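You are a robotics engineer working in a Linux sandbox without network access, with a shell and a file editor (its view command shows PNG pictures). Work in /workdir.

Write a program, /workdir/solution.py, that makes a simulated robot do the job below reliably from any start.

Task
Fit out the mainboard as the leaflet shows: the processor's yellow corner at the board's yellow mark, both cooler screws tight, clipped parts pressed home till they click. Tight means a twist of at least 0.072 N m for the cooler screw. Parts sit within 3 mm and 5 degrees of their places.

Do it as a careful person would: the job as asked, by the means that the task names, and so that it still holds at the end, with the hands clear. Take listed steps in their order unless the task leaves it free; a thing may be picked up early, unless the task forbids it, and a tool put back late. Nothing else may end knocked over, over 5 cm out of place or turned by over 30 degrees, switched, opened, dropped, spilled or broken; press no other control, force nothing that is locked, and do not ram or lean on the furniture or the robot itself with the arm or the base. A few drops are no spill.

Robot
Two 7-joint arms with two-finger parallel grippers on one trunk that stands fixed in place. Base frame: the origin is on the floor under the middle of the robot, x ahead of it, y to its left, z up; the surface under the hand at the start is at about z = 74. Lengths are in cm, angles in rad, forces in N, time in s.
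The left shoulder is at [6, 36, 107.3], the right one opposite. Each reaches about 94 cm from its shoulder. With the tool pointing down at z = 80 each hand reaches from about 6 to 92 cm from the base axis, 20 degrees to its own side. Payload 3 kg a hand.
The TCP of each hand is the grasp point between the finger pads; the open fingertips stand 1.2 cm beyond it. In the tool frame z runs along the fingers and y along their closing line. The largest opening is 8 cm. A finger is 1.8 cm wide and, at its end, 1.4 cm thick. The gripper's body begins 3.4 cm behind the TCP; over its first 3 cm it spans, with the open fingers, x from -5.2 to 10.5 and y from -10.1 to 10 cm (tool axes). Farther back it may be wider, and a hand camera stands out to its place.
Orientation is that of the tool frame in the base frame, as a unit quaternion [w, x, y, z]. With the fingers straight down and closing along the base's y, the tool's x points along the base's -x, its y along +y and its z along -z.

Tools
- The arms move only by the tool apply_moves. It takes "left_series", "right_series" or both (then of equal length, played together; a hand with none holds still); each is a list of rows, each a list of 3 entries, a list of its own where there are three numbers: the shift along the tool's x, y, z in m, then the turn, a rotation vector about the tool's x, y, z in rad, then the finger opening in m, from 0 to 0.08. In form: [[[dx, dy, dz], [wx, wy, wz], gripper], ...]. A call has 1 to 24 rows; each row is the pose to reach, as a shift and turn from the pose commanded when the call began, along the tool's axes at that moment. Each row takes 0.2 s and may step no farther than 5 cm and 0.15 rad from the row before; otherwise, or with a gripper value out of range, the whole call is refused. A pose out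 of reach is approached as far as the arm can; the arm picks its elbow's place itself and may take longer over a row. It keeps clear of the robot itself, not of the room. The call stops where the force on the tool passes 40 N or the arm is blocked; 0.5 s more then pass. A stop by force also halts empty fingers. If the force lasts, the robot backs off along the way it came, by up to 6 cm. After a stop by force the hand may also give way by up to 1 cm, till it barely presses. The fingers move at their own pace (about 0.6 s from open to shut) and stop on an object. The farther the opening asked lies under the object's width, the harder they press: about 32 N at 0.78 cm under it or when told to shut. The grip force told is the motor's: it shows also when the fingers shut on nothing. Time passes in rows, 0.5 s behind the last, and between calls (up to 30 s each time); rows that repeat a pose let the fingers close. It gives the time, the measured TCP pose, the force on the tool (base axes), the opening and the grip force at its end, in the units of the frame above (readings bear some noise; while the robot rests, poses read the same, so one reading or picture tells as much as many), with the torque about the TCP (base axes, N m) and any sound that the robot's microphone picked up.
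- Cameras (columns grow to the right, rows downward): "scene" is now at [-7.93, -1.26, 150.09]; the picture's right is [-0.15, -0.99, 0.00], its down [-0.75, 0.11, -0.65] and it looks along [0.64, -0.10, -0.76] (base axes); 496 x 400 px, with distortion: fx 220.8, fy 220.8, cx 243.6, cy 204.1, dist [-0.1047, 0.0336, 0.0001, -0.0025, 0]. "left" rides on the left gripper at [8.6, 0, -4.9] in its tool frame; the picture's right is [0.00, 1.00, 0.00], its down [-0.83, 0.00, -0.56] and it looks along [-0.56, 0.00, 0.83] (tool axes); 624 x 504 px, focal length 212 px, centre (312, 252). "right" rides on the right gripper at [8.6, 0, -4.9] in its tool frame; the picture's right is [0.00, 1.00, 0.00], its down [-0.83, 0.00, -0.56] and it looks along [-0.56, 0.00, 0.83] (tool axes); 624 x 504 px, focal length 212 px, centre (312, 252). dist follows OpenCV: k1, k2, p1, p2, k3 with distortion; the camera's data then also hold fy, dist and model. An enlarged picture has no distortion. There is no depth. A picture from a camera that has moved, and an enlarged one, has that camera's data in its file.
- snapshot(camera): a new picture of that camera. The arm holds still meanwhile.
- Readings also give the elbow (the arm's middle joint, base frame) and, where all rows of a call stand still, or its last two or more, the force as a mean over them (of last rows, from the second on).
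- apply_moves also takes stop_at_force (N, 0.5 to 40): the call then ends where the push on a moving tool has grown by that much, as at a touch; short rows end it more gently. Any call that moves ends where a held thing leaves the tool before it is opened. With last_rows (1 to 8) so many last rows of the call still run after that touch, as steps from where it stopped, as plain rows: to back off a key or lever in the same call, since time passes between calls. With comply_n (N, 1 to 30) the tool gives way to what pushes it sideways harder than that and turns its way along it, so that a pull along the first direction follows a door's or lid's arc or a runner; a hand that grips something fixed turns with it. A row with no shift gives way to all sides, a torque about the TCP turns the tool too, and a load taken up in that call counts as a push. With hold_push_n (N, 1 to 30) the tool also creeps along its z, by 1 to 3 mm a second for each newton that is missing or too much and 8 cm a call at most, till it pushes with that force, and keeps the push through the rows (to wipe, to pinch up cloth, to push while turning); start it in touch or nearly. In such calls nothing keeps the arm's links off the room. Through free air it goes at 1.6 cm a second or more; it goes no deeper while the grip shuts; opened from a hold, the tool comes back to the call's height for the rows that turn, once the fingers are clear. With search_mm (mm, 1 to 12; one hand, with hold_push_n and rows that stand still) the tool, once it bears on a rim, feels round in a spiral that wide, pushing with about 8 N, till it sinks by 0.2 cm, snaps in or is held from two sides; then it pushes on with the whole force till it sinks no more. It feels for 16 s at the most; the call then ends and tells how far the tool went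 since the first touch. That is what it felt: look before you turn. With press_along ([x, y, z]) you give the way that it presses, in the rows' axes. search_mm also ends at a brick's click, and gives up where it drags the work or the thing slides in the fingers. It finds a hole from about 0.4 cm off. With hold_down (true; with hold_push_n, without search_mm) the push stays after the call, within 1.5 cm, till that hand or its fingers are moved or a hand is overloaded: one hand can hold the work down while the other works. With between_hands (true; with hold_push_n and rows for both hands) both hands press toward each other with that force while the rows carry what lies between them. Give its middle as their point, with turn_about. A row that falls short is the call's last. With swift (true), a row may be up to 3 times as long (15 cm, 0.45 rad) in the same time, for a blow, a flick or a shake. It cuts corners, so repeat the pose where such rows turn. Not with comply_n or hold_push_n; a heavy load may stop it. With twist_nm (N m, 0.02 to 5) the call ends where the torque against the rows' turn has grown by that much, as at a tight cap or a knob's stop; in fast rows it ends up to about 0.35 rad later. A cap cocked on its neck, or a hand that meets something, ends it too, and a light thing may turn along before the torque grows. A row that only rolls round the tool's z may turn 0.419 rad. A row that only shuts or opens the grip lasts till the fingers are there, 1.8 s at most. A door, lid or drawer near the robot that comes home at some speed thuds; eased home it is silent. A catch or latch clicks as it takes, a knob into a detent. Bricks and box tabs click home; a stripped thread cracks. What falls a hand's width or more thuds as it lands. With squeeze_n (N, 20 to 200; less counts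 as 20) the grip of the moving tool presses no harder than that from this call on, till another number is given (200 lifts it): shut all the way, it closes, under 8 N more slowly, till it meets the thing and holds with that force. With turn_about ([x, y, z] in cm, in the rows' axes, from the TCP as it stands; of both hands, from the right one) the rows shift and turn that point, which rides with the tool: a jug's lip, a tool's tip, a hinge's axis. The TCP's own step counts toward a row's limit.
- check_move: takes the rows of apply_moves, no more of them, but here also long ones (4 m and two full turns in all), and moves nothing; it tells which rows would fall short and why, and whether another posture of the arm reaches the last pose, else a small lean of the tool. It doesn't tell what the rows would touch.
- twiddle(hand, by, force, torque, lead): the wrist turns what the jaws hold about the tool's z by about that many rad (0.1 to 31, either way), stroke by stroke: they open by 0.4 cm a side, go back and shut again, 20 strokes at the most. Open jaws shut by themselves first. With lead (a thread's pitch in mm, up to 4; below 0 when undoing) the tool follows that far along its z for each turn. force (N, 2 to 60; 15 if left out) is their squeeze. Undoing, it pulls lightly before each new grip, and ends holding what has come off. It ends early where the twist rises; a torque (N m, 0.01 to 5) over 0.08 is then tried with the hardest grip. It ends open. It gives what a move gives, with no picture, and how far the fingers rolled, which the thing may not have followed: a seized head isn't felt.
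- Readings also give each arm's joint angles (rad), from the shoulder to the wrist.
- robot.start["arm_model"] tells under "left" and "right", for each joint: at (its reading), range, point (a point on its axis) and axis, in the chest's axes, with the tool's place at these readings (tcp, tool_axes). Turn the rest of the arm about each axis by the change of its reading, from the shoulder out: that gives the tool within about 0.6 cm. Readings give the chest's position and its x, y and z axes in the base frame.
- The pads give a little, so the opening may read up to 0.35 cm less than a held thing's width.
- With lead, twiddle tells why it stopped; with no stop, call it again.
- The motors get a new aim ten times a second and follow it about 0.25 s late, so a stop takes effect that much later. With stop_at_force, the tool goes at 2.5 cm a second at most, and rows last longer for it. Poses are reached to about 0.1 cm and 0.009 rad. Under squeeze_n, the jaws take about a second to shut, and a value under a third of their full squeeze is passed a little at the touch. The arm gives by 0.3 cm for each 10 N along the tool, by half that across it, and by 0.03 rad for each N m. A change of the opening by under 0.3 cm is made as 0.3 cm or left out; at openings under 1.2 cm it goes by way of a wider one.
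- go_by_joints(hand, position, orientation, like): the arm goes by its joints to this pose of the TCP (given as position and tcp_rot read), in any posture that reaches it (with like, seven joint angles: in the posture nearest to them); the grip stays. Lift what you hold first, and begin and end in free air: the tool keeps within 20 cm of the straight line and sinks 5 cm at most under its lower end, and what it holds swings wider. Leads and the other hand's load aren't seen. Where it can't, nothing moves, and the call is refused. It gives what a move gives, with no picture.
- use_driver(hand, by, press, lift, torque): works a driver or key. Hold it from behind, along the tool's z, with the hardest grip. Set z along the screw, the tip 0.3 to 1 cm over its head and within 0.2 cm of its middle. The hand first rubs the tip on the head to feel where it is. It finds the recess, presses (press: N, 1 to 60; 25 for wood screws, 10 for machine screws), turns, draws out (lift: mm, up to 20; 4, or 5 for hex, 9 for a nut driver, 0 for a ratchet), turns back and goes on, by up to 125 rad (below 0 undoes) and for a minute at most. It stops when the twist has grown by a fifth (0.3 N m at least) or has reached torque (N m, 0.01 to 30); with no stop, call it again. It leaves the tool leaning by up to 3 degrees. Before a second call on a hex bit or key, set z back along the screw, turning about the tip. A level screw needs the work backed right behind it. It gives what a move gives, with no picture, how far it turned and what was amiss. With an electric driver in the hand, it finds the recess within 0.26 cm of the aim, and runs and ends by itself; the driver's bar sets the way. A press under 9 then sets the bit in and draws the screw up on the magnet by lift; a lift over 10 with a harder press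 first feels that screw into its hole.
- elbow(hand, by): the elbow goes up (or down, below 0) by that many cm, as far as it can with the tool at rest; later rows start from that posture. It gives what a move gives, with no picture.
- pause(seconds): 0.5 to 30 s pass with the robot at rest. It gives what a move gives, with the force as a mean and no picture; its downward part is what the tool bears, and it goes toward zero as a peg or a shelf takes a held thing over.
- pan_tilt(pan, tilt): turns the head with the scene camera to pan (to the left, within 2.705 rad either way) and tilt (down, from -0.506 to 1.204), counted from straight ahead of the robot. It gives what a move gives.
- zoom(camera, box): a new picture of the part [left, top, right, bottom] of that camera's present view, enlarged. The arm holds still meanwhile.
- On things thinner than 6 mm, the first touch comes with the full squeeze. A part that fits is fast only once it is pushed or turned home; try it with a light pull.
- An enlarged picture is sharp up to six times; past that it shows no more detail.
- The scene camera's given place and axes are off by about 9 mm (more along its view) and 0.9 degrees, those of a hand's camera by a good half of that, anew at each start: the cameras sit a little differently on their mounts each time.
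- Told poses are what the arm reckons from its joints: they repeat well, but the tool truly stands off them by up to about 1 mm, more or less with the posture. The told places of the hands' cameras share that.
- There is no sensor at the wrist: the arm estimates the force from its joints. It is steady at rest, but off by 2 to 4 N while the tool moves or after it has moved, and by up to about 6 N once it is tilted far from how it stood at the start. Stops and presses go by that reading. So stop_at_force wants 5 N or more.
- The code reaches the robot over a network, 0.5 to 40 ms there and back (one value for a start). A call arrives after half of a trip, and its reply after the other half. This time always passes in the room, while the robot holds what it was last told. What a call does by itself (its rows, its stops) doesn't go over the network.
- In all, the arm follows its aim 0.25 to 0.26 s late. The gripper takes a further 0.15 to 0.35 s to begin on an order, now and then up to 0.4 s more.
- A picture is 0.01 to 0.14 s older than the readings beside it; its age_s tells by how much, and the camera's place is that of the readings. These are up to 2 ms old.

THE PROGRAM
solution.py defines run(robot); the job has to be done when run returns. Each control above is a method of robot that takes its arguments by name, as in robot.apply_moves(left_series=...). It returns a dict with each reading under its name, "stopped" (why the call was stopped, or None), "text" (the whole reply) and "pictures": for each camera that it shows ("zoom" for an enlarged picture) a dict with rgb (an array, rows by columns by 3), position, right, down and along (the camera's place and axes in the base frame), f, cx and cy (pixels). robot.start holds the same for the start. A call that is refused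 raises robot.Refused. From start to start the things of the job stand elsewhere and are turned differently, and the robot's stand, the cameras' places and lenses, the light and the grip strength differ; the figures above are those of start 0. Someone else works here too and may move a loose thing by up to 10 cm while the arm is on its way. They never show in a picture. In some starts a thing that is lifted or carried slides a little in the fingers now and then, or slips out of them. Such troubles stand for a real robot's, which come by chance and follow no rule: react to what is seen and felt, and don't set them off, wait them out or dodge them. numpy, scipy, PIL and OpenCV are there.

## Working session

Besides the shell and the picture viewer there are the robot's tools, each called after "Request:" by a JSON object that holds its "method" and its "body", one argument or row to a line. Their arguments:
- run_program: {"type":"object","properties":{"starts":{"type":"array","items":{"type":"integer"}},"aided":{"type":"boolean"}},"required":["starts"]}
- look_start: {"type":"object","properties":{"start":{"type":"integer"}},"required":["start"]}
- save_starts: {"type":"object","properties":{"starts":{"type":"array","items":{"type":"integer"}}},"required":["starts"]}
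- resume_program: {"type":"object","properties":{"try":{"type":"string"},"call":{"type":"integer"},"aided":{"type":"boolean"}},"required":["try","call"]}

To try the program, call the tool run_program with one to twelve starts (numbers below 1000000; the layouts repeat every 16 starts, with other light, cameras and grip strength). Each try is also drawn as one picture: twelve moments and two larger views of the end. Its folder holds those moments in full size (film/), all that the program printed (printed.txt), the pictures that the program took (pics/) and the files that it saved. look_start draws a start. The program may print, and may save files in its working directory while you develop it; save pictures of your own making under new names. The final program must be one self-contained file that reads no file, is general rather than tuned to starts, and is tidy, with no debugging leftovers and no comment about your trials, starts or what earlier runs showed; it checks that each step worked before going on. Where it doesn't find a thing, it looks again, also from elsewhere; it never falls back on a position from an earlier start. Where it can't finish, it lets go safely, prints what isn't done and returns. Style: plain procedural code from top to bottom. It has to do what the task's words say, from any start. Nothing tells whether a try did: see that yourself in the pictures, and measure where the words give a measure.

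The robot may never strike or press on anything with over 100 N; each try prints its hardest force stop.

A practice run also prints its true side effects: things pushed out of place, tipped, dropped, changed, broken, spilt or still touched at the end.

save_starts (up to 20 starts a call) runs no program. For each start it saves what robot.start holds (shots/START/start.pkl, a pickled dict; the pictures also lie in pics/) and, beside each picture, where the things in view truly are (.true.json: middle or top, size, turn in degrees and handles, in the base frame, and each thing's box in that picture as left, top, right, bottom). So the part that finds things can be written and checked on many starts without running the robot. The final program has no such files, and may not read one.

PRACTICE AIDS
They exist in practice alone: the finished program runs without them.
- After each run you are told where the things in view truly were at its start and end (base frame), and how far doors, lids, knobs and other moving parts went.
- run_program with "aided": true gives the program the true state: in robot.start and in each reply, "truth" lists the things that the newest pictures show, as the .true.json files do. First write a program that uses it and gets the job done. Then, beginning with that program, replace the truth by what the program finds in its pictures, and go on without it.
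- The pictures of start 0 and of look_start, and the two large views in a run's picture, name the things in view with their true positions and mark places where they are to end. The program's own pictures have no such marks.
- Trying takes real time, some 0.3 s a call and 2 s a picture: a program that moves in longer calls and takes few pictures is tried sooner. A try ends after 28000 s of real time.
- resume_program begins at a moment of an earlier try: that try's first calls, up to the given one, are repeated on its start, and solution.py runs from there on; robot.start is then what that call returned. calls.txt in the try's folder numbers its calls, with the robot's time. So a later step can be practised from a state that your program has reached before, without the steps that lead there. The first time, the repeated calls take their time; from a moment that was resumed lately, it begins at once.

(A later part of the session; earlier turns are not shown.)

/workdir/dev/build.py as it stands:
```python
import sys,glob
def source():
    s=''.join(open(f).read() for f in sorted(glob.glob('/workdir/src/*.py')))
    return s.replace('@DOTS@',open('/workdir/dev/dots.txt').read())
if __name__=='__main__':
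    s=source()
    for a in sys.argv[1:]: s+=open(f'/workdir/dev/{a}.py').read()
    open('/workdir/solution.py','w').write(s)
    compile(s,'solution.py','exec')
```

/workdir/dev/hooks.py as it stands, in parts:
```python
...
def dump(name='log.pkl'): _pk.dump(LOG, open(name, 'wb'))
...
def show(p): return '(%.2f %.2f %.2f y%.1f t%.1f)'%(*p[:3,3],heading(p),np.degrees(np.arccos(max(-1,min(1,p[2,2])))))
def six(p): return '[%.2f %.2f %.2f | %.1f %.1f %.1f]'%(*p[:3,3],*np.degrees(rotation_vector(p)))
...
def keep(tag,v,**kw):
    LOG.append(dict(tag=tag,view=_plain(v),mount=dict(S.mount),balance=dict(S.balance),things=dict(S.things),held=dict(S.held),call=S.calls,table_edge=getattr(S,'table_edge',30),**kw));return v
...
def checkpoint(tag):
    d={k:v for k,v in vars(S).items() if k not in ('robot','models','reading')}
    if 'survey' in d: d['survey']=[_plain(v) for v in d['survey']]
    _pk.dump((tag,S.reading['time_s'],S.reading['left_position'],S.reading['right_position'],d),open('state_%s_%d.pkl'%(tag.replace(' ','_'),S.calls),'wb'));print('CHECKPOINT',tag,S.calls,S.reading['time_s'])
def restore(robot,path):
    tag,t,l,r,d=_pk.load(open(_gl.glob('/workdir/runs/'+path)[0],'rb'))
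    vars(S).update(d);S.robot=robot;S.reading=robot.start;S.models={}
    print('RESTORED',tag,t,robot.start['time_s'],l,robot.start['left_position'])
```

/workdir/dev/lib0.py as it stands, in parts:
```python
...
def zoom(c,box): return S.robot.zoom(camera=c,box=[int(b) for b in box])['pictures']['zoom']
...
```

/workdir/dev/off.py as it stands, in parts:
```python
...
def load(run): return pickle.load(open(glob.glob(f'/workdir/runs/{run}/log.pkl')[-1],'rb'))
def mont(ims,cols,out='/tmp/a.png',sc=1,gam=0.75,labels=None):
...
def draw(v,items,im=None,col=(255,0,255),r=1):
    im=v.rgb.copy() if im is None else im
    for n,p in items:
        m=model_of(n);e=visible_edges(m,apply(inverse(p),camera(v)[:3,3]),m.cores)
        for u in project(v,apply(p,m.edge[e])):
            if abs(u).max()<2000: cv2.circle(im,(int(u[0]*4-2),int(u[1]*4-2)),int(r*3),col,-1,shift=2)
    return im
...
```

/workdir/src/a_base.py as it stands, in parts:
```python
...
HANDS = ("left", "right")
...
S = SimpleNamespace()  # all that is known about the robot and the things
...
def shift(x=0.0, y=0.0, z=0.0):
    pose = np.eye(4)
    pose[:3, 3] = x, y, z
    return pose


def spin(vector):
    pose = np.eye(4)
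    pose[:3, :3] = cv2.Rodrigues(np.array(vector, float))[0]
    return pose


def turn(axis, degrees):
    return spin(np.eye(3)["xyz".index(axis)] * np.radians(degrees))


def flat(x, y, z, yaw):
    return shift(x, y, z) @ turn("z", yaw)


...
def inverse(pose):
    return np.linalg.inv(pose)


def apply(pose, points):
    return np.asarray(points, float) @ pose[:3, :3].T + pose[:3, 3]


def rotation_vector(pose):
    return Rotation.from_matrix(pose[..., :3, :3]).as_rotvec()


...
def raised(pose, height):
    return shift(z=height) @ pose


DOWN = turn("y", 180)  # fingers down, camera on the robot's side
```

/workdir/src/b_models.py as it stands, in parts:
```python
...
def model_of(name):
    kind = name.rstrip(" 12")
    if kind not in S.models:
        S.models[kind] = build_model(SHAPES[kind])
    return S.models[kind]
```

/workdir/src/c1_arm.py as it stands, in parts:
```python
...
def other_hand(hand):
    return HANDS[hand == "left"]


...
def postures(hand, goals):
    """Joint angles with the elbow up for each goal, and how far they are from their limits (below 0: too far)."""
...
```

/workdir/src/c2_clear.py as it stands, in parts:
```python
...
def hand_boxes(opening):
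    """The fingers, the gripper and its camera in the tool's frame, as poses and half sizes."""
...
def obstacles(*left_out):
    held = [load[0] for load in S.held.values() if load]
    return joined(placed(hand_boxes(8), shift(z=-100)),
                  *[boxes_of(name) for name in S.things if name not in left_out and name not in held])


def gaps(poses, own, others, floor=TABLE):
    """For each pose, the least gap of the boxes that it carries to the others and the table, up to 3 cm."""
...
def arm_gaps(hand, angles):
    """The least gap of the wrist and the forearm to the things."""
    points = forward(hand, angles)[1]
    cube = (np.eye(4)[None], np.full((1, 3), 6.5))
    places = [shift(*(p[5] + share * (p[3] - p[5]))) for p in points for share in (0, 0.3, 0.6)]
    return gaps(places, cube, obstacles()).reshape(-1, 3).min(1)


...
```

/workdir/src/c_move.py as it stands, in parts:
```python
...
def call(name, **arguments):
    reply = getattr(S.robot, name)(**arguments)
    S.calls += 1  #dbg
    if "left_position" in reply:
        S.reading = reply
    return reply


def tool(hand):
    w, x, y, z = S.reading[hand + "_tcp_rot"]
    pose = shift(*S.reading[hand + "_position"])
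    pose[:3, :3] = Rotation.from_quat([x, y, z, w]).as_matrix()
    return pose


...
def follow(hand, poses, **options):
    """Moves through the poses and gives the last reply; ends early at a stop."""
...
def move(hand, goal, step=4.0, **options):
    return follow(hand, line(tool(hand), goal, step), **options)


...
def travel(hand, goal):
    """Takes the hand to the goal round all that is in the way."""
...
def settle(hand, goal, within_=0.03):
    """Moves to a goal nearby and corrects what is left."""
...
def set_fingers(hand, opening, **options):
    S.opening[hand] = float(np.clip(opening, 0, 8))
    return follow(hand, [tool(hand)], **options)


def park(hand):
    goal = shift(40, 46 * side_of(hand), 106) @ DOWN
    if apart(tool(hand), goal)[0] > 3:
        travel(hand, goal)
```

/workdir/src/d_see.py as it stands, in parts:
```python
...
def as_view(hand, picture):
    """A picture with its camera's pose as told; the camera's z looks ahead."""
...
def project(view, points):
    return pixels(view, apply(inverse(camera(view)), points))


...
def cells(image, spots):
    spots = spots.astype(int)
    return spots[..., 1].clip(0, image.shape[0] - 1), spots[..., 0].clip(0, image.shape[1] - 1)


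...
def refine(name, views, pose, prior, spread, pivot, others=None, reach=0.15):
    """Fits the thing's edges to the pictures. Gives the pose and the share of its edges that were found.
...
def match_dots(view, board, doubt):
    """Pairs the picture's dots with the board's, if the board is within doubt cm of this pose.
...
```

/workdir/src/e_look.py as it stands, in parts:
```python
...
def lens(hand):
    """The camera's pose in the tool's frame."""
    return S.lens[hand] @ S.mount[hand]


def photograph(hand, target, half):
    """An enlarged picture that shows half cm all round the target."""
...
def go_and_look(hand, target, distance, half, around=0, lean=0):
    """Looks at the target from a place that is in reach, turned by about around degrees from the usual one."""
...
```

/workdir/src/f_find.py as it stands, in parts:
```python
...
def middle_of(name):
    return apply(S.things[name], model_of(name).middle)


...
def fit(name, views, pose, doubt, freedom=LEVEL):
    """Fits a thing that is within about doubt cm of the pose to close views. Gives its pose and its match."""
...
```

```bash
cd /workdir && cat > src/g_hold.py <<'EOF'

# ---------------------------------------------------------------- taking hold

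def part(seat, ways, entry, holds, push=0):
    """A part's seat on the board, in how many ways it fits there, how far above the seat it first meets
    something, and how it is held: (cost, turn, width, x, y, height of the fingertips)."""
    return SimpleNamespace(seat=shift(*seat), ways=ways, entry=entry, holds=holds, push=push)


PARTS = {
    "processor": part((-1.4, 4, 0.3), 1, 0.3, [(0, 0, 3.15, 0, 0, 0.17), (1, 90, 3.15, 0, 0, 0.17)]),
    "frame": part((-1.4, 4, 0), 4, 0.75, [(0, 0, 5.78, 0, 0, 0.2), (0, 90, 5.78, 0, 0, 0.2)]),
    "low sink": part((-1.4, 8.8, 0.14), 2, 0.75, [(0, 0, 1.6, 0, 0, 0.75), (3, 90, 4.8, 0, 0, 0.8)]),
    "tall sink": part((-8.6, 4.4, 0.14), 2, 0.75, [(0, 0, 4.6, 0, 0, 1.0), (1, 90, 2.2, 0, 0, 0.7)]),
    "drive sink": part((-3.6, -1.4, 0.14), 2, 0.75, [(0, 0, 2.2, 0, 0, 0.2), (3, 90, 6, 0, 0, 0.45)]),
    "chipset sink": part((8, -6.8, 0.14), 2, 0.75, [(0, 0, 3.6, 0, 0, 0.2), (3, 90, 2.6, 0, 0, 0.45)]),
    "cooler": part((-1.4, 4, 0.74), 2, 0.95, [(0, 0, 5.8, 0, 0, 1.3), (2, 90, 5.8, 0, 0, 1.4)]),
    "fan": part((-1.4, 4, 3.74), 4, 0.6, [(0, 0, 6, 0, 0, 0.25), (0, 90, 6, 0, 0, 0.25)]),
    "memory 1": part((6.6, 2.8, 0.15), 1, 0.6, [(0, 90, 0.62, 0, 0, 1.9)]),
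    "memory 2": part((9, 2.8, 0.15), 1, 0.6, [(0, 90, 0.62, 0, 0, 1.9)]),
    "network card": part((-6.35, -8.8, 0.15), 1, 0.6, [(0, 0, 0.76, 0.3, -0.3, 3.2)]),
    "video card": part((-3.2, -4.4, 0.15), 1, 0.6, [(0, 0, 2.01, 0.5, -0.925, 4)]),
}


def grasps(name):
    """All ways to hold the part: costs, the tool's poses in the part's frame, and widths."""
    result = []
    for cost, yaw, span, x, y, tips in PARTS[name].holds:
        depth = 2 * model_of(name).half[2] - tips
        for lean in np.radians([0, -12, 12, -24, 24, -36, 36, -48, 48]):
            corner = (1.2 * np.sin(lean) - 0.9 * np.cos(lean) * np.sign(lean)) * max(1 - depth / 1.8, 0)
            corner *= min(1, 0.9 * abs(np.tan(lean)) / depth)
            pose = shift(-corner, 0, tips + 1.2 * np.cos(lean) + 0.9 * abs(np.sin(lean))) @ spin([0, -lean, 0]) @ DOWN
            result += [(cost + 8 * lean ** 2 + abs(lean), flat(x, y, 0, yaw + more) @ pose, span) for more in (0, 180)]
    return map(np.array, zip(*result))


def strain(hand, poses, openings, others):
    """How awkward it is for the hand to come down to each pose with these openings; infinite where it cannot."""
    angles, room = postures(hand, poses)
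    room = np.minimum(room, postures(hand, raised(poses, 3))[1])
    costs = np.where(room > 0.03, 0.12 / np.maximum(room, 0.03), np.inf)
    for opening in np.unique(openings[np.isfinite(costs)]):
        these = np.isfinite(costs) & (openings == opening)
        gap = np.min([gaps(raised(poses[these], rise), hand_boxes(opening), others) for rise in (0, 2)], 0)
        gap = np.minimum(gap, arm_gaps(hand, angles[these]) + 0.5)
        costs[these] += np.where(gap > 0.03, 0.1 / np.maximum(gap, 0.03), np.inf)
    return costs


def seats(name):
    return [PARTS[name].seat @ turn("z", 360 * k / PARTS[name].ways) for k in range(PARTS[name].ways)]


def plan(name, pose, goals, hands=HANDS):
    """The best way to take the part from this pose to one of the goals: (cost, hand, grasp, width, goal's index)."""
    costs, poses, spans = grasps(name)
    others, best = obstacles(name), (np.inf,)
    for hand in hands:
        taking = costs + strain(hand, pose @ poses, spans + 0.7, others)
        fine = np.flatnonzero(np.isfinite(taking))
        for index, goal in enumerate(goals if len(fine) else []):
            total = taking[fine] + strain(hand, goal @ poses[fine], spans[fine] + 0.4, others)
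            k = fine[total.argmin()]
            if total.min() < best[0]:
                best = total.min(), hand, poses[k], spans[k], index
    return best


def yellow_corner(view, pose):
    """Turns the processor's pose so that the yellow corner is at its -x, -y."""
    image = cv2.GaussianBlur(view.rgb.astype(np.float32), (0, 0), 2) * S.balance[view.hand]
    poses = [pose @ turn("z", 90 * k) for k in range(4)]
    red, green, blue = image[cells(image, project(view, [apply(p, [-1.25, -1.25, 0.44]) for p in poses]))].T
    yellow = (np.minimum(red, green) - blue) / (red + 10)
    return poses[yellow.argmax()] if yellow.max() > np.sort(yellow)[-2] + 0.15 else None


def inspect(hand, name):
    """Measures a thing from near by."""
    model = model_of(name)
    view = go_and_look(hand, middle_of(name), 11 + model.radius, 1.2 * model.radius + 1)
    pose, match = fit(name, [view], S.things[name], 0.3)
    keep(name, view, pose=pose)  #dbg
    if name == "processor":
        pose = yellow_corner(view, pose)
    print("inspect", name, show(S.things[name]), show(pose), round(match, 2))  #dbg
    S.things[name] = pose


def in_hand(hand, view, spread):
    """Measures how the held thing sits in the fingers. Gives its match."""
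    name, grip = S.held[hand]
    pose = view.tool @ grip
    pose, match = refine(name, [view], pose, pose, np.array(spread), view.tool @ shift(z=0.6), reach=0.15)
    keep("held", view, pose=pose, name=name)  #dbg
    print("in hand", name, six(inverse(view.tool) @ pose @ inverse(grip)), round(match, 2))  #dbg
    S.held[hand] = name, inverse(view.tool) @ pose
    return match


def held_middle(hand):
    name, grip = S.held[hand]
    return apply(tool(hand) @ grip, model_of(name).middle)


def pick(hand, name, grasp, span):
    model = model_of(name)
    set_fingers(hand, span + 0.8)
    above = model.half[2] * 2 - (grasp[2, 3] - 1.2) + 0.8
    travel(hand, raised(S.things[name] @ grasp, above))
    view = photograph(hand, middle_of(name), 1.2 * model.radius)
    pose, match = fit(name, [view], S.things[name], 0.15)
    keep(name, view, pose=pose)  #dbg
    print("hover", name, six(inverse(S.things[name]) @ pose), round(match, 2))  #dbg
    S.things[name] = pose
    settle(hand, raised(pose @ grasp, above - 0.4))
    reply = move(hand, pose @ grasp, 0.4, stop_at_force=8)
    print("down", six(inverse(pose @ grasp) @ tool(hand)), reply["stopped"])  #dbg
    settle(hand, pose @ grasp)
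    print("down", six(inverse(pose @ grasp) @ tool(hand)), reply["stopped"])  #dbg
    reply = set_fingers(hand, 0)
    print("shut", brief(reply))  #dbg
    S.held[hand] = name, inverse(tool(hand)) @ pose
    reply = move(hand, raised(tool(hand), 3), 1)
    print("lift", brief(reply))  #dbg
    in_hand(hand, photograph(hand, held_middle(hand), 1.1 * model.radius), [0.1, 0.1, 0.1, 0.02, 0.03, 0.02])


def align(hand, seat, height):
    """Brings the held part this far above its seat, going by one picture of both at a time."""
    name = S.held[hand][0]
    model = model_of(name)
    travel(hand, raised(S.things["board"] @ seat @ inverse(S.held[hand][1]), height + 0.6))
    for _ in range(3):
        in_hand(hand, photograph(hand, held_middle(hand), 1.1 * model.radius), [0.1, 0.1, 0.1, 0.02, 0.03, 0.02])
        view = photograph(hand, apply(S.things["board"], seat[:3, 3] * [0.8, 0.8, 0]), 6)
        match = match_dots(view, S.things["board"], 0.3)
        keep("dots", view)  #dbg
        print("dots", match and (six(inverse(S.things["board"]) @ match[0]), len(match[1])))  #dbg
        board = match[0] if match else S.things["board"]
        goal = raised(board @ seat @ inverse(S.held[hand][1]), height)
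        print("off", six(inverse(board @ seat) @ tool(hand) @ S.held[hand][1]))  #dbg
        settle(hand, goal)
        print("now", six(inverse(board @ seat) @ tool(hand) @ S.held[hand][1]))  #dbg
        if _ == 1:
            break
    return board
EOF
cat >> dev/hooks.py <<'EOF'
say=print
_dbg=open('debug.txt','w')
def print(*a,**k): say('%d:'%S.calls,*a,file=_dbg,flush=True)
def brief(r):
    h=[h for h in HANDS if h!=getattr(S,'skip','')]
    return ' '.join('%s p%s f%s tq%s w%.2f g%.0f'%(x[0],r[x+'_position'],r[x+'_force'],r[x+'_wrist_torque'],r[x+'_grip_width'],r[x+'_gripper_force']) for x in h).replace(', ',',')+' | '+'|'.join(l for l in r['text'].split('\n') if not l.startswith(('left_','right_','chest','head pan','time_s')))
EOF
cat > dev/e5.py <<'EOF'
def run(robot):
    try:
        restore(robot,'013_start5/state_prepared*')
        del S.things['processor']; S.things['processor']=raised(S.things['rest'],1.5)
        for name in list(PARTS)[:2]:
            S.skip='right'
            inspect('left',name)
            cost,hand,grasp,span,k=plan(name,S.things[name],[S.things['board']@s for s in seats(name)])
            print('plan',name,cost,hand,show(grasp),span,k)
            park(other_hand(hand))
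            pick(hand,name,grasp,span)
            seat=seats(name)[k];h=PARTS[name].entry+.3
            board=align(hand,seat,h)
            rel=lambda: six(inverse(board @ seat) @ tool(hand) @ S.held[hand][1])
            r=move(hand,raised(board@seat@inverse(S.held[hand][1]),-.3),.15,stop_at_force=6);print('lower',rel(),brief(r))
            for f in (5,12,20):
                r=follow(hand,[tool(hand)]*5,hold_push_n=f);print('push',f,rel(),brief(r))
            r=call('pause',seconds=1);print('pause',rel(),brief(r))
            S.things[name]=board@seat
            r=set_fingers(hand,span+.6);print('open',rel(),brief(r));S.held[hand]=None
            move(hand,raised(tool(hand),4),1)
            v=photograph(hand,middle_of(name),6);m=match_dots(v,board,.3)
            p,sh=refine(name,[v],m[0]@seat,m[0]@seat,np.array([.2,.2,.2,.03,.03,.03]),m[0]@seat);keep('after',v,pose=p,name=name);print('after',six(inverse(m[0]@seat)@p),sh)
            checkpoint(name)
    finally: dump()
EOF
python3 dev/build.py hooks e5; head -5 runs/013_start5/calls.txt | cut -c1-200; tail -2 runs/013_start5/calls.txt | cut -c1-200; head -1 runs/013_start5/printed.txt
```

```text
1 1.8 s apply_moves
2 1.8 s zoom
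3 3.3 s apply_moves
4 3.3 s zoom
5 5.4 s apply_moves
40 77.1 s apply_moves
41 77.1 s zoom
/workdir/runs/013_start5
```

Request:
{"method": "resume_program", "body": {
  "try": "013_start5",
  "call": 41
}}

```text
start 5: the program ran to its end; ended at 169 s after 78 calls; force stops 0; side effects: none; picture: runs/014_start5/film.png
truly, at the start (base frame, cm): bare mainboard middle [55.7, -10.1, 76.1], turned 4.0 degrees; processor middle [44.9, 7.0, 75.7], turned -81.0 degrees; socket frame middle [45.0, 21.2, 74.4], turned -138.0 degrees; processor cooler middle [73.7, 11.1, 75.8], turned -107.0 degrees; tall regulator heat sink middle [54.3, 20.3, 75.1], turned -86.0 degrees; low regulator heat sink middle [76.9, -4.8, 74.7], turned 18.0 degrees; chipset heat sink middle [56.4, 39.6, 74.6], turned -96.0 degrees; drive heat sink middle [72.6, 33.7, 74.5], turned 76.0 degrees; cooler screw middle [53.9, 6.5, 75.5], turned -71.0 degrees; cooler screw middle [56.3, 16.2, 74.4], turned 82.0 degrees; cooler fan middle [56.7, 30.2, 74.7], turned -37.0 degrees; memory stick middle [47.8, -34.6, 76.3], turned 165.0 degrees; memory stick middle [52.1, -35.7, 76.3], turned 165.0 degrees; video card middle [61.1, -42.9, 77.0], turned 76.0 degrees; network card middle [57.7, -37.7, 77.6], turned -105.0 degrees; cross screwdriver middle [80.4, -42.6, 84.1], turned -85.0 degrees
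truly, at the end (base frame, cm): bare mainboard middle [55.7, -10.1, 76.1], turned 4.0 degrees; processor middle [54.0, -6.1, 76.1], turned 4.0 degrees; socket frame middle [54.2, -6.1, 76.2], turned -176.0 degrees; processor cooler middle [73.7, 11.1, 75.8], turned -107.0 degrees; tall regulator heat sink middle [54.3, 20.3, 75.1], turned -86.0 degrees; low regulator heat sink middle [76.9, -4.8, 74.7], turned 18.0 degrees; chipset heat sink middle [56.4, 39.6, 74.6], turned -96.0 degrees; drive heat sink middle [72.6, 33.7, 74.5], turned 76.0 degrees; cooler screw middle [53.9, 6.5, 75.5], turned -71.0 degrees; cooler screw middle [56.3, 16.2, 74.4], turned 82.0 degrees; cooler fan middle [56.7, 30.2, 74.7], turned -37.0 degrees; memory stick middle [47.8, -34.6, 76.3], turned 165.0 degrees; memory stick middle [52.1, -35.7, 76.3], turned 165.0 degrees; video card middle [61.1, -42.9, 77.0], turned 76.0 degrees; network card middle [57.7, -37.7, 77.6], turned -105.0 degrees; screw block middle [55.6, 7.1, 74.7], turned 19.0 degrees
```

```bash
cd /workdir && cat runs/014_start5/debug.txt; cat > dev/v.py <<'EOF'
exec(open('/workdir/dev/off.py').read())
# usage: v.py run [tags|call range] [cols] [scale]
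L=load(sys.argv[1]+'*');sel=sys.argv[2] if len(sys.argv)>2 else ''
if sel and sel[0].isdigit():
    R=[tuple(map(int,(r.split('-')*2)[:2])) for r in sel.split(',')];L=[l for l in L if any(a<=l['call']<=b for a,b in R)]
elif sel: L=[l for l in L if l['tag'] in sel.split(',')]
ims=[]
for l in L:
    S.mount=l['mount'];v=l['view']
    it=[(l.get('name',l['tag']),l['pose'])] if l.get('pose') is not None else []
    it+=l.get('more',[])
    ims.append(draw(v,it,r=1) if len(sys.argv)<6 else v.rgb)
cols=int(sys.argv[3]) if len(sys.argv)>3 else 4
mont(ims,cols,sc=float(sys.argv[4]) if len(sys.argv)>4 else .6,labels=['%d %s'%(l['call'],l['tag']) for l in L])
EOF
python3 dev/v.py 014 "" 5 .55
```

```text
41: RESTORED prepared 77.1 77.1 [54.54, -18.13, 87.33] [54.52, -18.14, 87.32]
43: inspect processor (44.99 6.72 75.50 y8.2 t0.0) (45.02 6.97 75.49 y-80.8 t0.0) 0.95
43: plan processor 1.3536706747197065 right (0.00 0.00 1.37 y-0.0 t180.0) 3.15 0
47: hover processor [-0.16 -0.08 0.01 | 0.0 -0.0 -0.0] 0.94
49: down [0.12 0.01 0.01 | 0.1 -0.1 -0.1] None
53: down [0.08 0.00 -0.02 | 0.1 -0.2 -0.2] None
54: shut l p[40.03,45.99,106.08] f[-0.7,1.4,-1.0] tq[0.05,-0.09,0.04] w8.00 g0 | right joints allow a turn about the tool's z of: [3.665, -3.316]
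55: lift l p[40.03,45.99,106.08] f[-0.5,1.4,-1.1] tq[0.06,-0.08,0.04] w8.00 g0 | right joints allow a turn about the tool's z of: [3.665, -3.316]
56: in hand processor [0.07 -0.02 0.01 | 0.0 0.0 0.0] 0.94
58: in hand processor [0.05 -0.11 -0.02 | -0.2 -0.1 -0.1] 0.95
59: dots ('[-0.04 0.09 0.02 | -0.0 -0.0 -0.0]', 51)
59: off [0.13 0.10 1.14 | -0.3 0.2 0.1]
63: now [-0.04 0.01 0.60 | -0.1 -0.1 0.1]
64: in hand processor [-0.03 -0.02 0.02 | -0.1 0.1 -0.1] 0.96
65: dots ('[-0.06 0.11 0.01 | -0.0 -0.0 0.0]', 54)
65: off [-0.05 0.01 0.60 | -0.1 -0.2 0.1]
69: now [-0.02 -0.04 0.57 | -0.1 0.2 -0.0]
70: lower [0.02 0.01 0.01 | -0.1 0.2 -0.0] l p[40.03,45.99,106.09] f[0.3,1.2,-1.5] tq[-0.04,0.02,0.05] w8.00 g0 | right joints allow a turn about the tool's z of: [5.411, -1.571]|stopped in row 6 (right hand): the force on the tool changed by as much as was asked; the commanded pose now lies on the row's line, as far along as the tool got
71: push 5 [0.02 0.01 0.01 | -0.1 0.2 -0.0] l p[40.02,45.99,106.1] f[0.4,1.1,-1.6] tq[-0.02,0.03,0.06] w8.00 g0 | right joints allow a turn about the tool's z of: [5.411, -1.571]
72: push 12 [0.02 0.02 -0.00 | -0.1 0.2 -0.0] l p[40.01,45.98,106.1] f[0.4,1.3,-1.6] tq[-0.04,0.02,0.06] w8.00 g0 | right joints allow a turn about the tool's z of: [5.411, -1.571]
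73: push 20 [0.03 0.03 -0.01 | -0.1 0.1 -0.0] l p[39.99,45.98,106.11] f[0.3,1.1,-1.6] tq[-0.03,0.01,0.05] w8.00 g0 | right joints allow a turn about the tool's z of: [5.411, -1.571]
74: pause [0.03 0.03 -0.01 | -0.1 0.1 -0.0] l p[39.99,45.98,106.11] f[0.4,1.3,-1.6] tq[-0.04,0.01,0.06] w8.00 g0 | 
75: open [0.02 0.03 -0.02 | -0.1 0.2 -0.0] l p[40.03,45.99,106.09] f[0.8,1.3,-1.4] tq[-0.05,0.11,0.02] w8.00 g0 | right joints allow a turn about the tool's z of: [5.411, -1.571]
77: after [0.05 0.03 0.04 | -0.1 0.1 0.0] 0.9447852760736196
77: CHECKPOINT processor 77 122.9
80: inspect frame (45.09 21.02 74.00 y-137.4 t0.0) (45.05 21.17 73.98 y-137.9 t0.0) 0.89
80: plan frame 1.5500058760109394 right (0.00 0.00 1.40 y-0.0 t180.0) 5.78 2
85: hover frame [-0.01 -0.08 -0.00 | 0.0 0.0 -0.0] 0.93
90: down [-0.00 0.05 0.03 | 0.0 -0.1 0.4] None
94: down [0.02 0.02 0.03 | 0.0 -0.1 -0.1] None
95: shut l p[39.98,46.03,105.91] f[0.6,1.1,-1.3] tq[0.1,0.04,0.07] w8.00 g0 | right joints allow a turn about the tool's z of: [2.269, -4.363]
96: lift l p[39.99,46.03,105.91] f[0.7,1.2,-1.2] tq[0.08,0.04,0.07] w8.00 g0 | right joints allow a turn about the tool's z of: [2.269, -4.363]
97: in hand frame [0.01 0.06 0.02 | 0.0 -0.0 -0.1] 0.95
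100: in hand frame [0.09 0.01 -0.07 | -0.1 -0.0 -0.1] 0.89
101: dots ('[-0.09 0.01 0.03 | -0.0 -0.0 -0.0]', 38)
101: off [0.04 0.03 1.73 | -0.2 -0.0 -0.1]
105: now [0.03 -0.04 1.08 | -0.1 0.3 -0.2]
106: in hand frame [0.02 -0.02 0.00 | -0.0 -0.0 -0.1] 0.86
107: dots ('[-0.09 -0.01 0.03 | -0.0 -0.1 -0.0]', 42)
107: off [0.04 -0.05 1.08 | -0.1 0.4 -0.2]
111: now [-0.05 -0.02 1.04 | -0.2 -0.1 -0.2]
112: lower [-0.05 -0.00 0.53 | -0.2 -0.1 0.0] l p[39.98,46.05,105.9] f[1.0,0.2,-1.2] tq[0.2,0.05,0.09] w8.00 g0 | right joints allow a turn about the tool's z of: [2.269, -4.712]|stopped in row 7 (right hand): the force on the tool changed by as much as was asked; the commanded pose now lies on the row's line, as far along as the tool got
113: push 5 [-0.09 -0.03 0.53 | -0.1 -0.1 0.0] l p[39.98,46.06,105.9] f[1.1,0.2,-1.2] tq[0.2,0.06,0.1] w8.00 g0 | right joints allow a turn about the tool's z of: [2.269, -4.712]
114: push 12 [-0.08 -0.04 0.44 | -0.2 -0.3 -0.1] l p[39.96,46.06,105.91] f[1.1,0.2,-1.2] tq[0.21,0.06,0.1] w8.00 g0 | right joints allow a turn about the tool's z of: [2.269, -4.712]
115: push 20 [-0.17 -0.06 0.36 | -0.3 -0.2 -0.2] l p[39.94,46.06,105.91] f[1.0,0.3,-1.3] tq[0.18,0.05,0.09] w8.00 g0 | right joints allow a turn about the tool's z of: [2.269, -4.712]
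116: pause [-0.21 -0.06 0.36 | -0.2 -0.1 0.2] l p[39.94,46.06,105.92] f[0.9,0.2,-1.2] tq[0.2,0.03,0.1] w8.00 g0 | 
117: open [-0.20 -0.06 0.37 | -0.1 -0.2 0.4] l p[39.98,46.06,105.9] f[0.6,0.5,0.1] tq[0.15,0.06,0.06] w8.00 g0 | right joints allow a turn about the tool's z of: [2.269, -4.712]
119: after [0.00 -0.01 0.16 | -0.5 -0.1 0.7] 0.5557768924302788
119: CHECKPOINT frame 119 169.3
```

View /tmp/a.png

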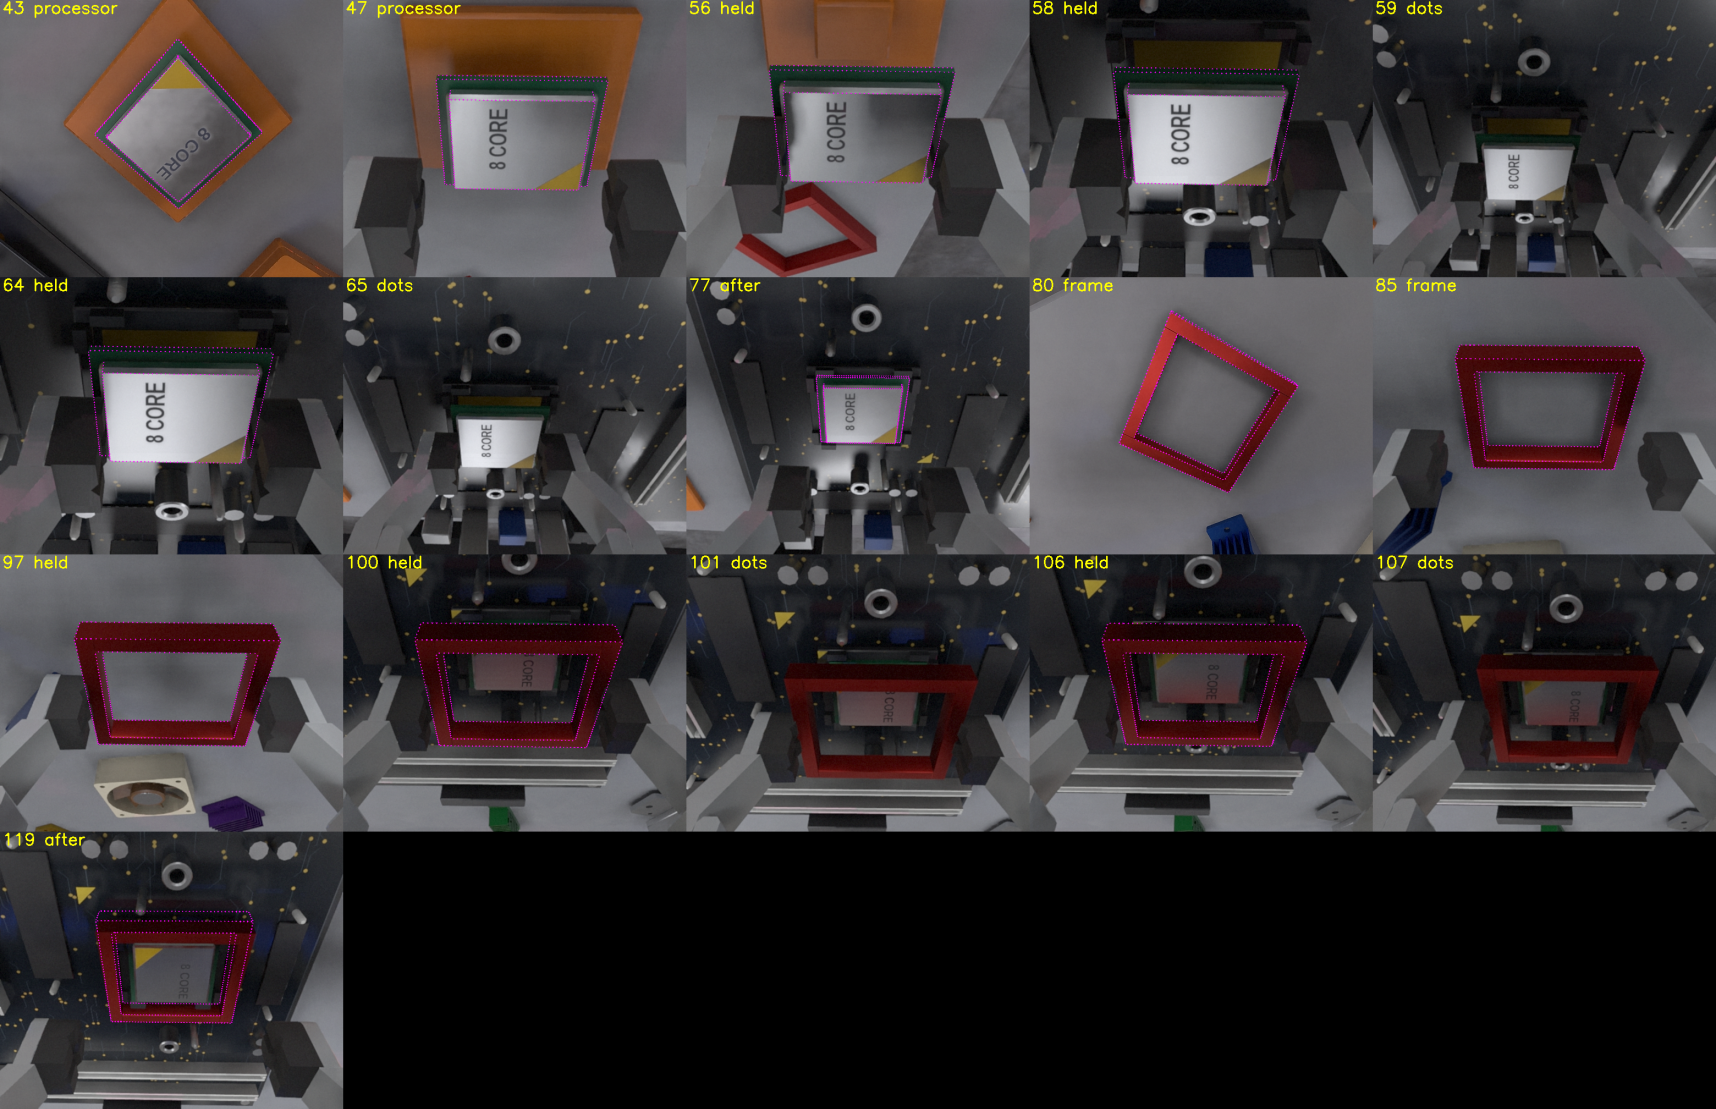

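```bash
cd /workdir && python3 -c "
exec(open('/workdir/dev/off.py').read())
L={l['call']:l for l in load('014*')}
def crop(c,x0,y0,x1,y1):
    return cv2.resize(L[c]['view'].rgb[y0:y1,x0:x1],(780,630),interpolation=cv2.INTER_CUBIC)
mont([crop(58,110,20,510,340),crop(77,190,130,440,330),crop(106,80,60,540,430),crop(119,140,110,490,390)],2,gam=.5)
"
```

```text
(no output)
```

View /tmp/a.png

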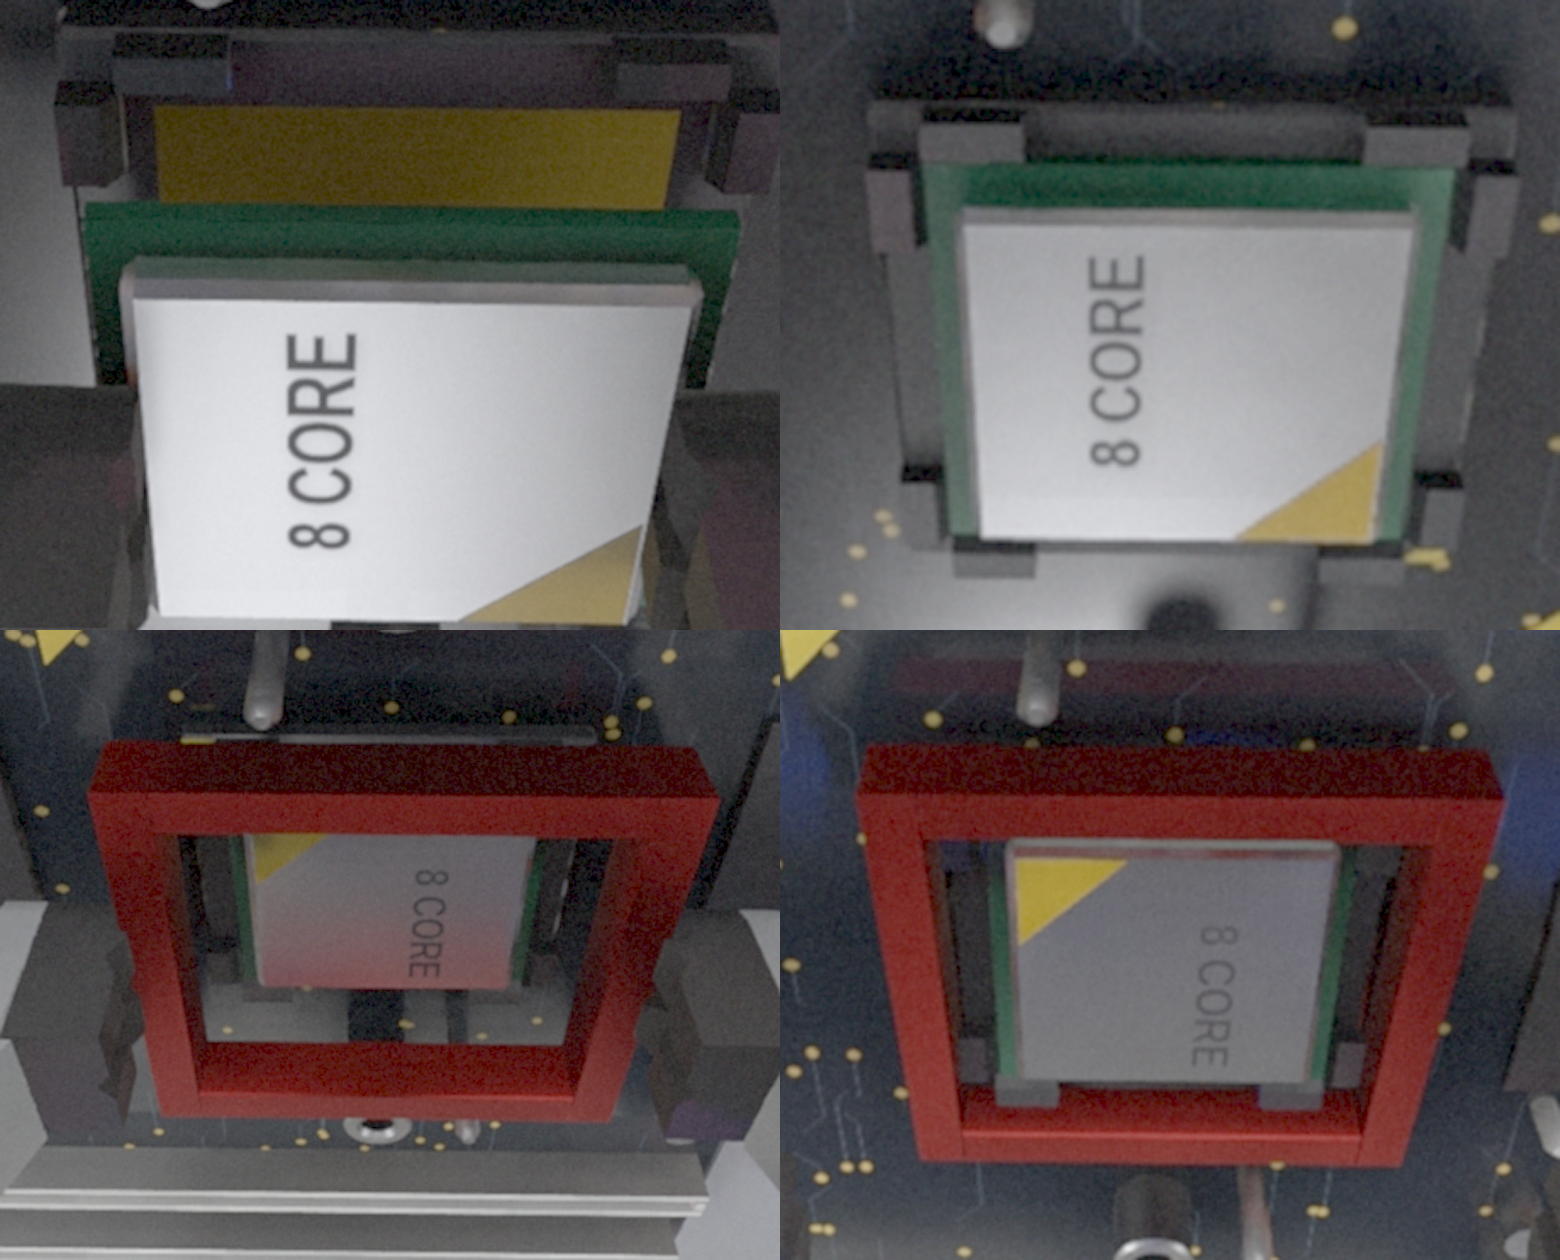

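```bash
cd /workdir && python3 -c "
exec(open('/workdir/dev/off.py').read())
L={l['call']:l for l in load('014*')}
ims=[]
for c in (80,97,100,106):
    l=L[c];S.mount=l['mount'];v=l['view'];v2=SimpleNamespace(**vars(v));v2.rgb=cv2.resize(v.rgb,None,fx=1.5,fy=1.5,interpolation=cv2.INTER_CUBIC);v2.f=v.f*1.5;v2.centre=v.centre*1.5
    ims.append(draw(v2,[('frame',l['pose'])],col=(0,255,255),r=1)[40:640,80:860])
mont(ims,2,gam=.6)
"
```

```text
(no output)
```

View /tmp/a.png

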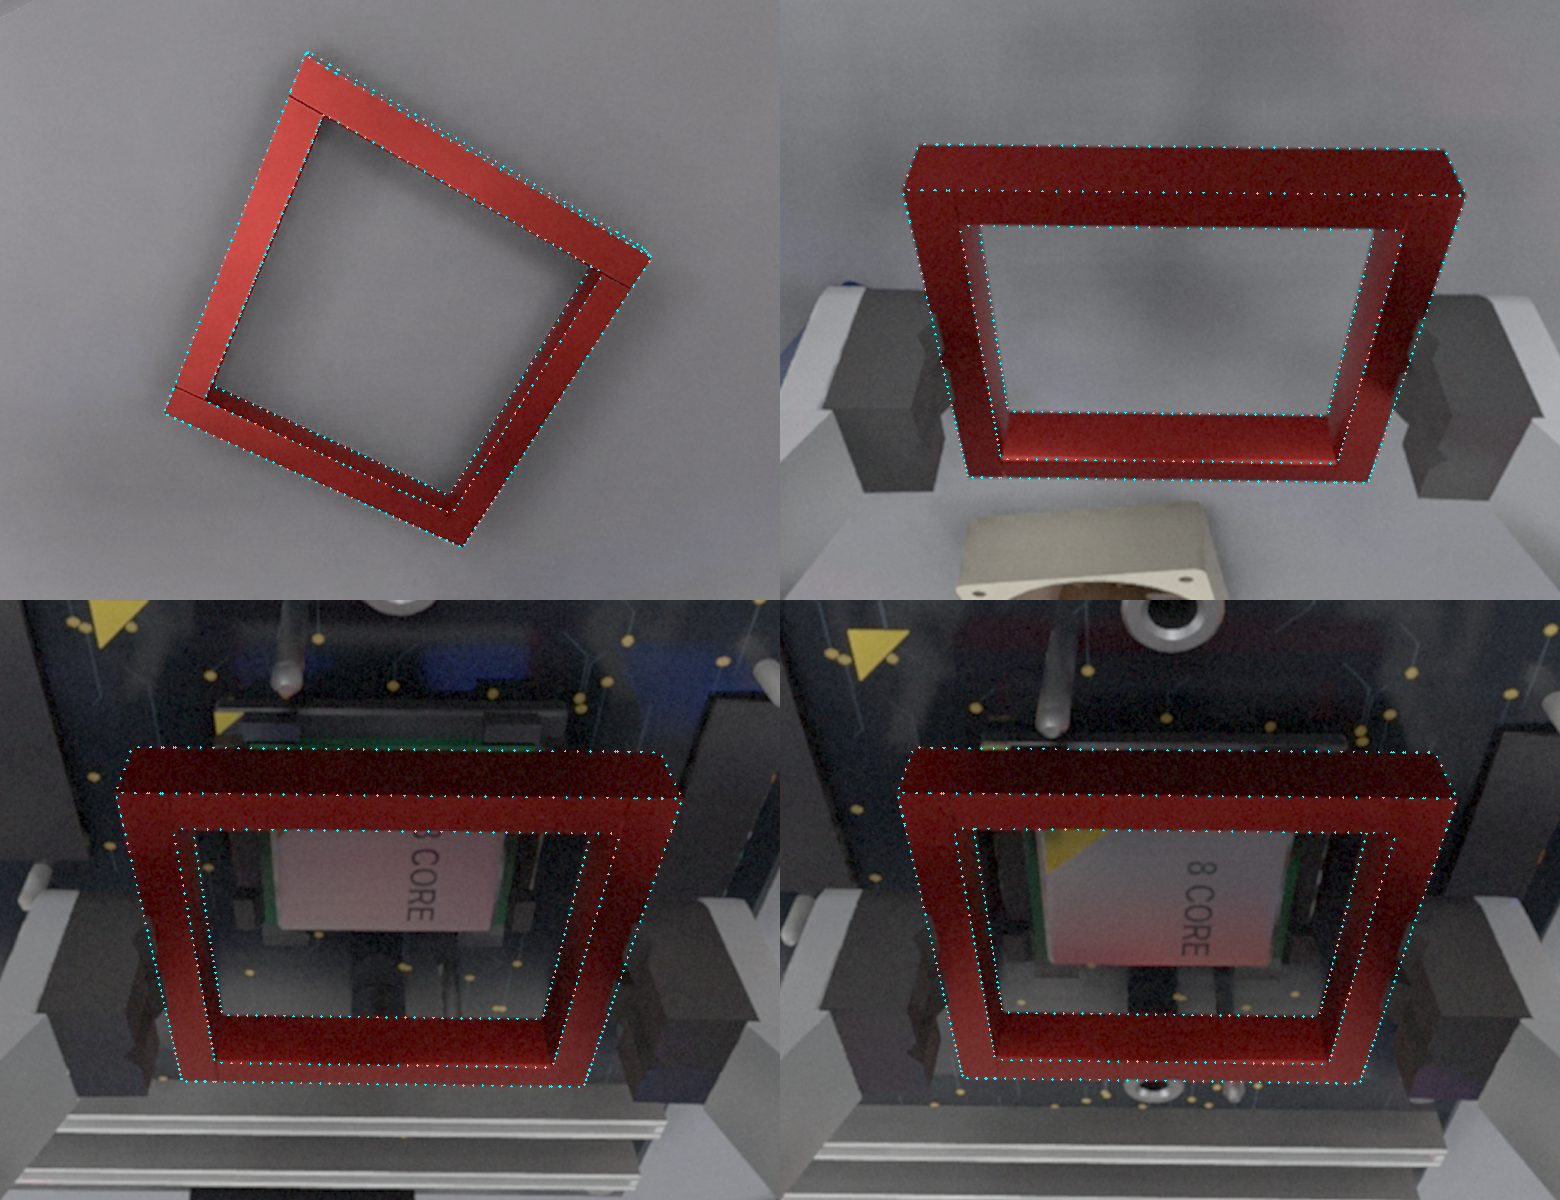

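```bash
cd /workdir && cat > /tmp/x.py <<'EOF'
exec(open('/workdir/dev/off.py').read())
def six(p): return '[%.3f %.3f %.3f | %.2f %.2f %.2f]'%(*p[:3,3],*np.degrees(rotation_vector(p)))
L={l['call']:l for l in load('014*')}
for name,cs in (('frame',(97,100,106)),('processor',(56,58,64))):
  for c in cs:
    l=L[c];S.mount=l['mount'];v=l['view'];g0=L[cs[0]]['held']['right'][1]
    print(c,v.f,v.centre,v.width,six(inverse(v.tool)@v.told),end=' ')
    for sp in ([.1,.1,.1,.02,.03,.02],[1,1,1,.2,.2,.2],[.1,.1,.005,.02,.03,.02]):
        p,m=refine(name,[v],v.tool@g0,v.tool@g0,np.array(sp),v.tool@shift(z=.6))
        print(six(inverse(v.tool)@p@inverse(g0)),'%.2f'%m,end=' ')
    print()
EOF
python3 /tmp/x.py
```

```text
97 513.2 [287.8  53.7] 5.66 [8.581 0.106 -4.700 | -26.69 -26.86 87.09] [0.006 0.062 0.021 | 0.01 -0.02 -0.09] 0.95 [0.006 0.063 0.021 | 0.01 -0.02 -0.10] 0.95 [0.026 0.063 0.002 | 0.09 0.09 -0.02] 0.92 
100 514.1 [284.1  55.7] 5.66 [8.662 0.105 -4.747 | -26.78 -26.86 87.04] [0.099 0.070 -0.049 | -0.11 -0.06 -0.19] 0.89 [0.109 0.070 -0.057 | -0.10 -0.01 -0.19] 0.88 [0.041 0.046 -0.000 | -0.33 -0.39 -0.48] 0.81 
106 506.8 [283.3  57.3] 5.66 [8.665 0.069 -4.729 | -26.84 -26.82 86.98] [0.105 0.049 -0.037 | -0.13 -0.17 -0.25] 0.87 [0.116 0.050 -0.045 | -0.12 -0.10 -0.26] 0.86 [0.060 0.031 -0.000 | -0.34 -0.45 -0.54] 0.81 
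56 804.1 [270.3 -49.3] 3.2 [8.518 0.038 -4.715 | -26.82 -26.81 87.04] [0.070 -0.015 0.007 | 0.05 0.04 0.01] 0.94 [0.073 -0.015 0.004 | 0.05 0.05 -0.01] 0.94 [0.077 -0.015 0.001 | 0.06 0.07 0.01] 0.93 
58 802.5 [272.3 -44.9] 3.2 [8.558 -0.064 -4.725 | -26.86 -26.82 87.09] [0.116 -0.125 -0.014 | -0.17 -0.10 -0.06] 0.95 [0.123 -0.127 -0.019 | -0.20 -0.06 -0.09] 0.94 [0.101 -0.125 -0.001 | -0.19 -0.17 -0.05] 0.95 
64 798.1 [280.  -41.4] 3.2 [8.529 -0.096 -4.709 | -26.88 -26.75 87.08] [0.091 -0.147 0.002 | -0.18 -0.02 -0.07] 0.97 [0.095 -0.148 -0.000 | -0.22 0.00 -0.08] 0.97 [0.094 -0.147 0.000 | -0.17 -0.01 -0.06] 0.98 
```

```bash
cd /workdir && cat > dev/e6.py <<'EOF'
def run(robot):
    try:
        restore(robot,'013_start5/state_prepared*');h='left'
        g0=flat(50,10,84,-20)@DOWN
        for d in ((0,0,0),(0,0,-3),(.1,0,-3),(.1,.1,-3),(.1,.1,-3.5),(5,5,-2),(5,5,-2.2)):
            g=shift(*d)@g0
            start=tool(h);r=move(h,g);print('move',d,r['time_s'],six(inverse(g)@tool(h)))
            for k in range(3):
                r=robot.zoom(camera=h,box=[280,230,340,280]);v=as_view(h,r['pictures']['zoom'])
                if k==0 and d==(0,0,0): print(list(r.keys()),r['text'])
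                print('  zoom',r.get('time_s'),six(inverse(g)@v.told@inverse(S.lens[h])),r['pictures']['zoom'].get('age_s'),r.get(h+'_position'))
                r=call('pause',seconds=.5+k);print('  pause',r['time_s'],six(inverse(g)@tool(h)),r[h+'_position'],r[h+'_force'])
    finally: dump()
EOF
python3 dev/build.py hooks e6
```

```text
(no output)
```

Request:
{"method": "resume_program", "body": {
  "try": "013_start5",
  "call": 41
}}

```text
start 5: the program ran to its end; ended at 128 s after 49 calls; force stops 0; side effects: none; picture: runs/015_start5/film.png
truly, at the start (base frame, cm): bare mainboard middle [55.7, -10.1, 76.1], turned 4.0 degrees; processor middle [44.9, 7.0, 75.7], turned -81.0 degrees; socket frame middle [45.0, 21.2, 74.4], turned -138.0 degrees; processor cooler middle [73.7, 11.1, 75.8], turned -107.0 degrees; tall regulator heat sink middle [54.3, 20.3, 75.1], turned -86.0 degrees; low regulator heat sink middle [76.9, -4.8, 74.7], turned 18.0 degrees; chipset heat sink middle [56.4, 39.6, 74.6], turned -96.0 degrees; drive heat sink middle [72.6, 33.7, 74.5], turned 76.0 degrees; cooler screw middle [53.9, 6.5, 75.5], turned -71.0 degrees; cooler screw middle [56.3, 16.2, 74.4], turned 82.0 degrees; cooler fan middle [56.7, 30.2, 74.7], turned -37.0 degrees; memory stick middle [47.8, -34.6, 76.3], turned 165.0 degrees; memory stick middle [52.1, -35.7, 76.3], turned 165.0 degrees; video card middle [61.1, -42.9, 77.0], turned 76.0 degrees; network card middle [57.7, -37.7, 77.6], turned -105.0 degrees; cross screwdriver middle [80.4, -42.6, 84.1], turned -85.0 degrees
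truly, at the end (base frame, cm): bare mainboard middle [55.7, -10.1, 76.1], turned 4.0 degrees; processor middle [44.9, 7.0, 75.7], turned -81.0 degrees; socket frame middle [45.0, 21.2, 74.4], turned -138.0 degrees; processor cooler middle [73.7, 11.1, 75.8], turned -107.0 degrees; tall regulator heat sink middle [54.3, 20.3, 75.1], turned -86.0 degrees; low regulator heat sink middle [76.9, -4.8, 74.7], turned 18.0 degrees; chipset heat sink middle [56.4, 39.6, 74.6], turned -96.0 degrees; drive heat sink middle [72.6, 33.7, 74.5], turned 76.0 degrees; cooler screw middle [53.9, 6.5, 75.5], turned -71.0 degrees; cooler screw middle [56.3, 16.2, 74.4], turned 82.0 degrees; cooler fan middle [56.7, 30.2, 74.7], turned -37.0 degrees; memory stick middle [47.8, -34.6, 76.3], turned 165.0 degrees; memory stick middle [52.1, -35.7, 76.3], turned 165.0 degrees; video card middle [61.1, -42.9, 77.0], turned 76.0 degrees; network card middle [57.7, -37.7, 77.6], turned -105.0 degrees; screw block middle [55.6, 7.1, 74.7], turned 19.0 degrees
```

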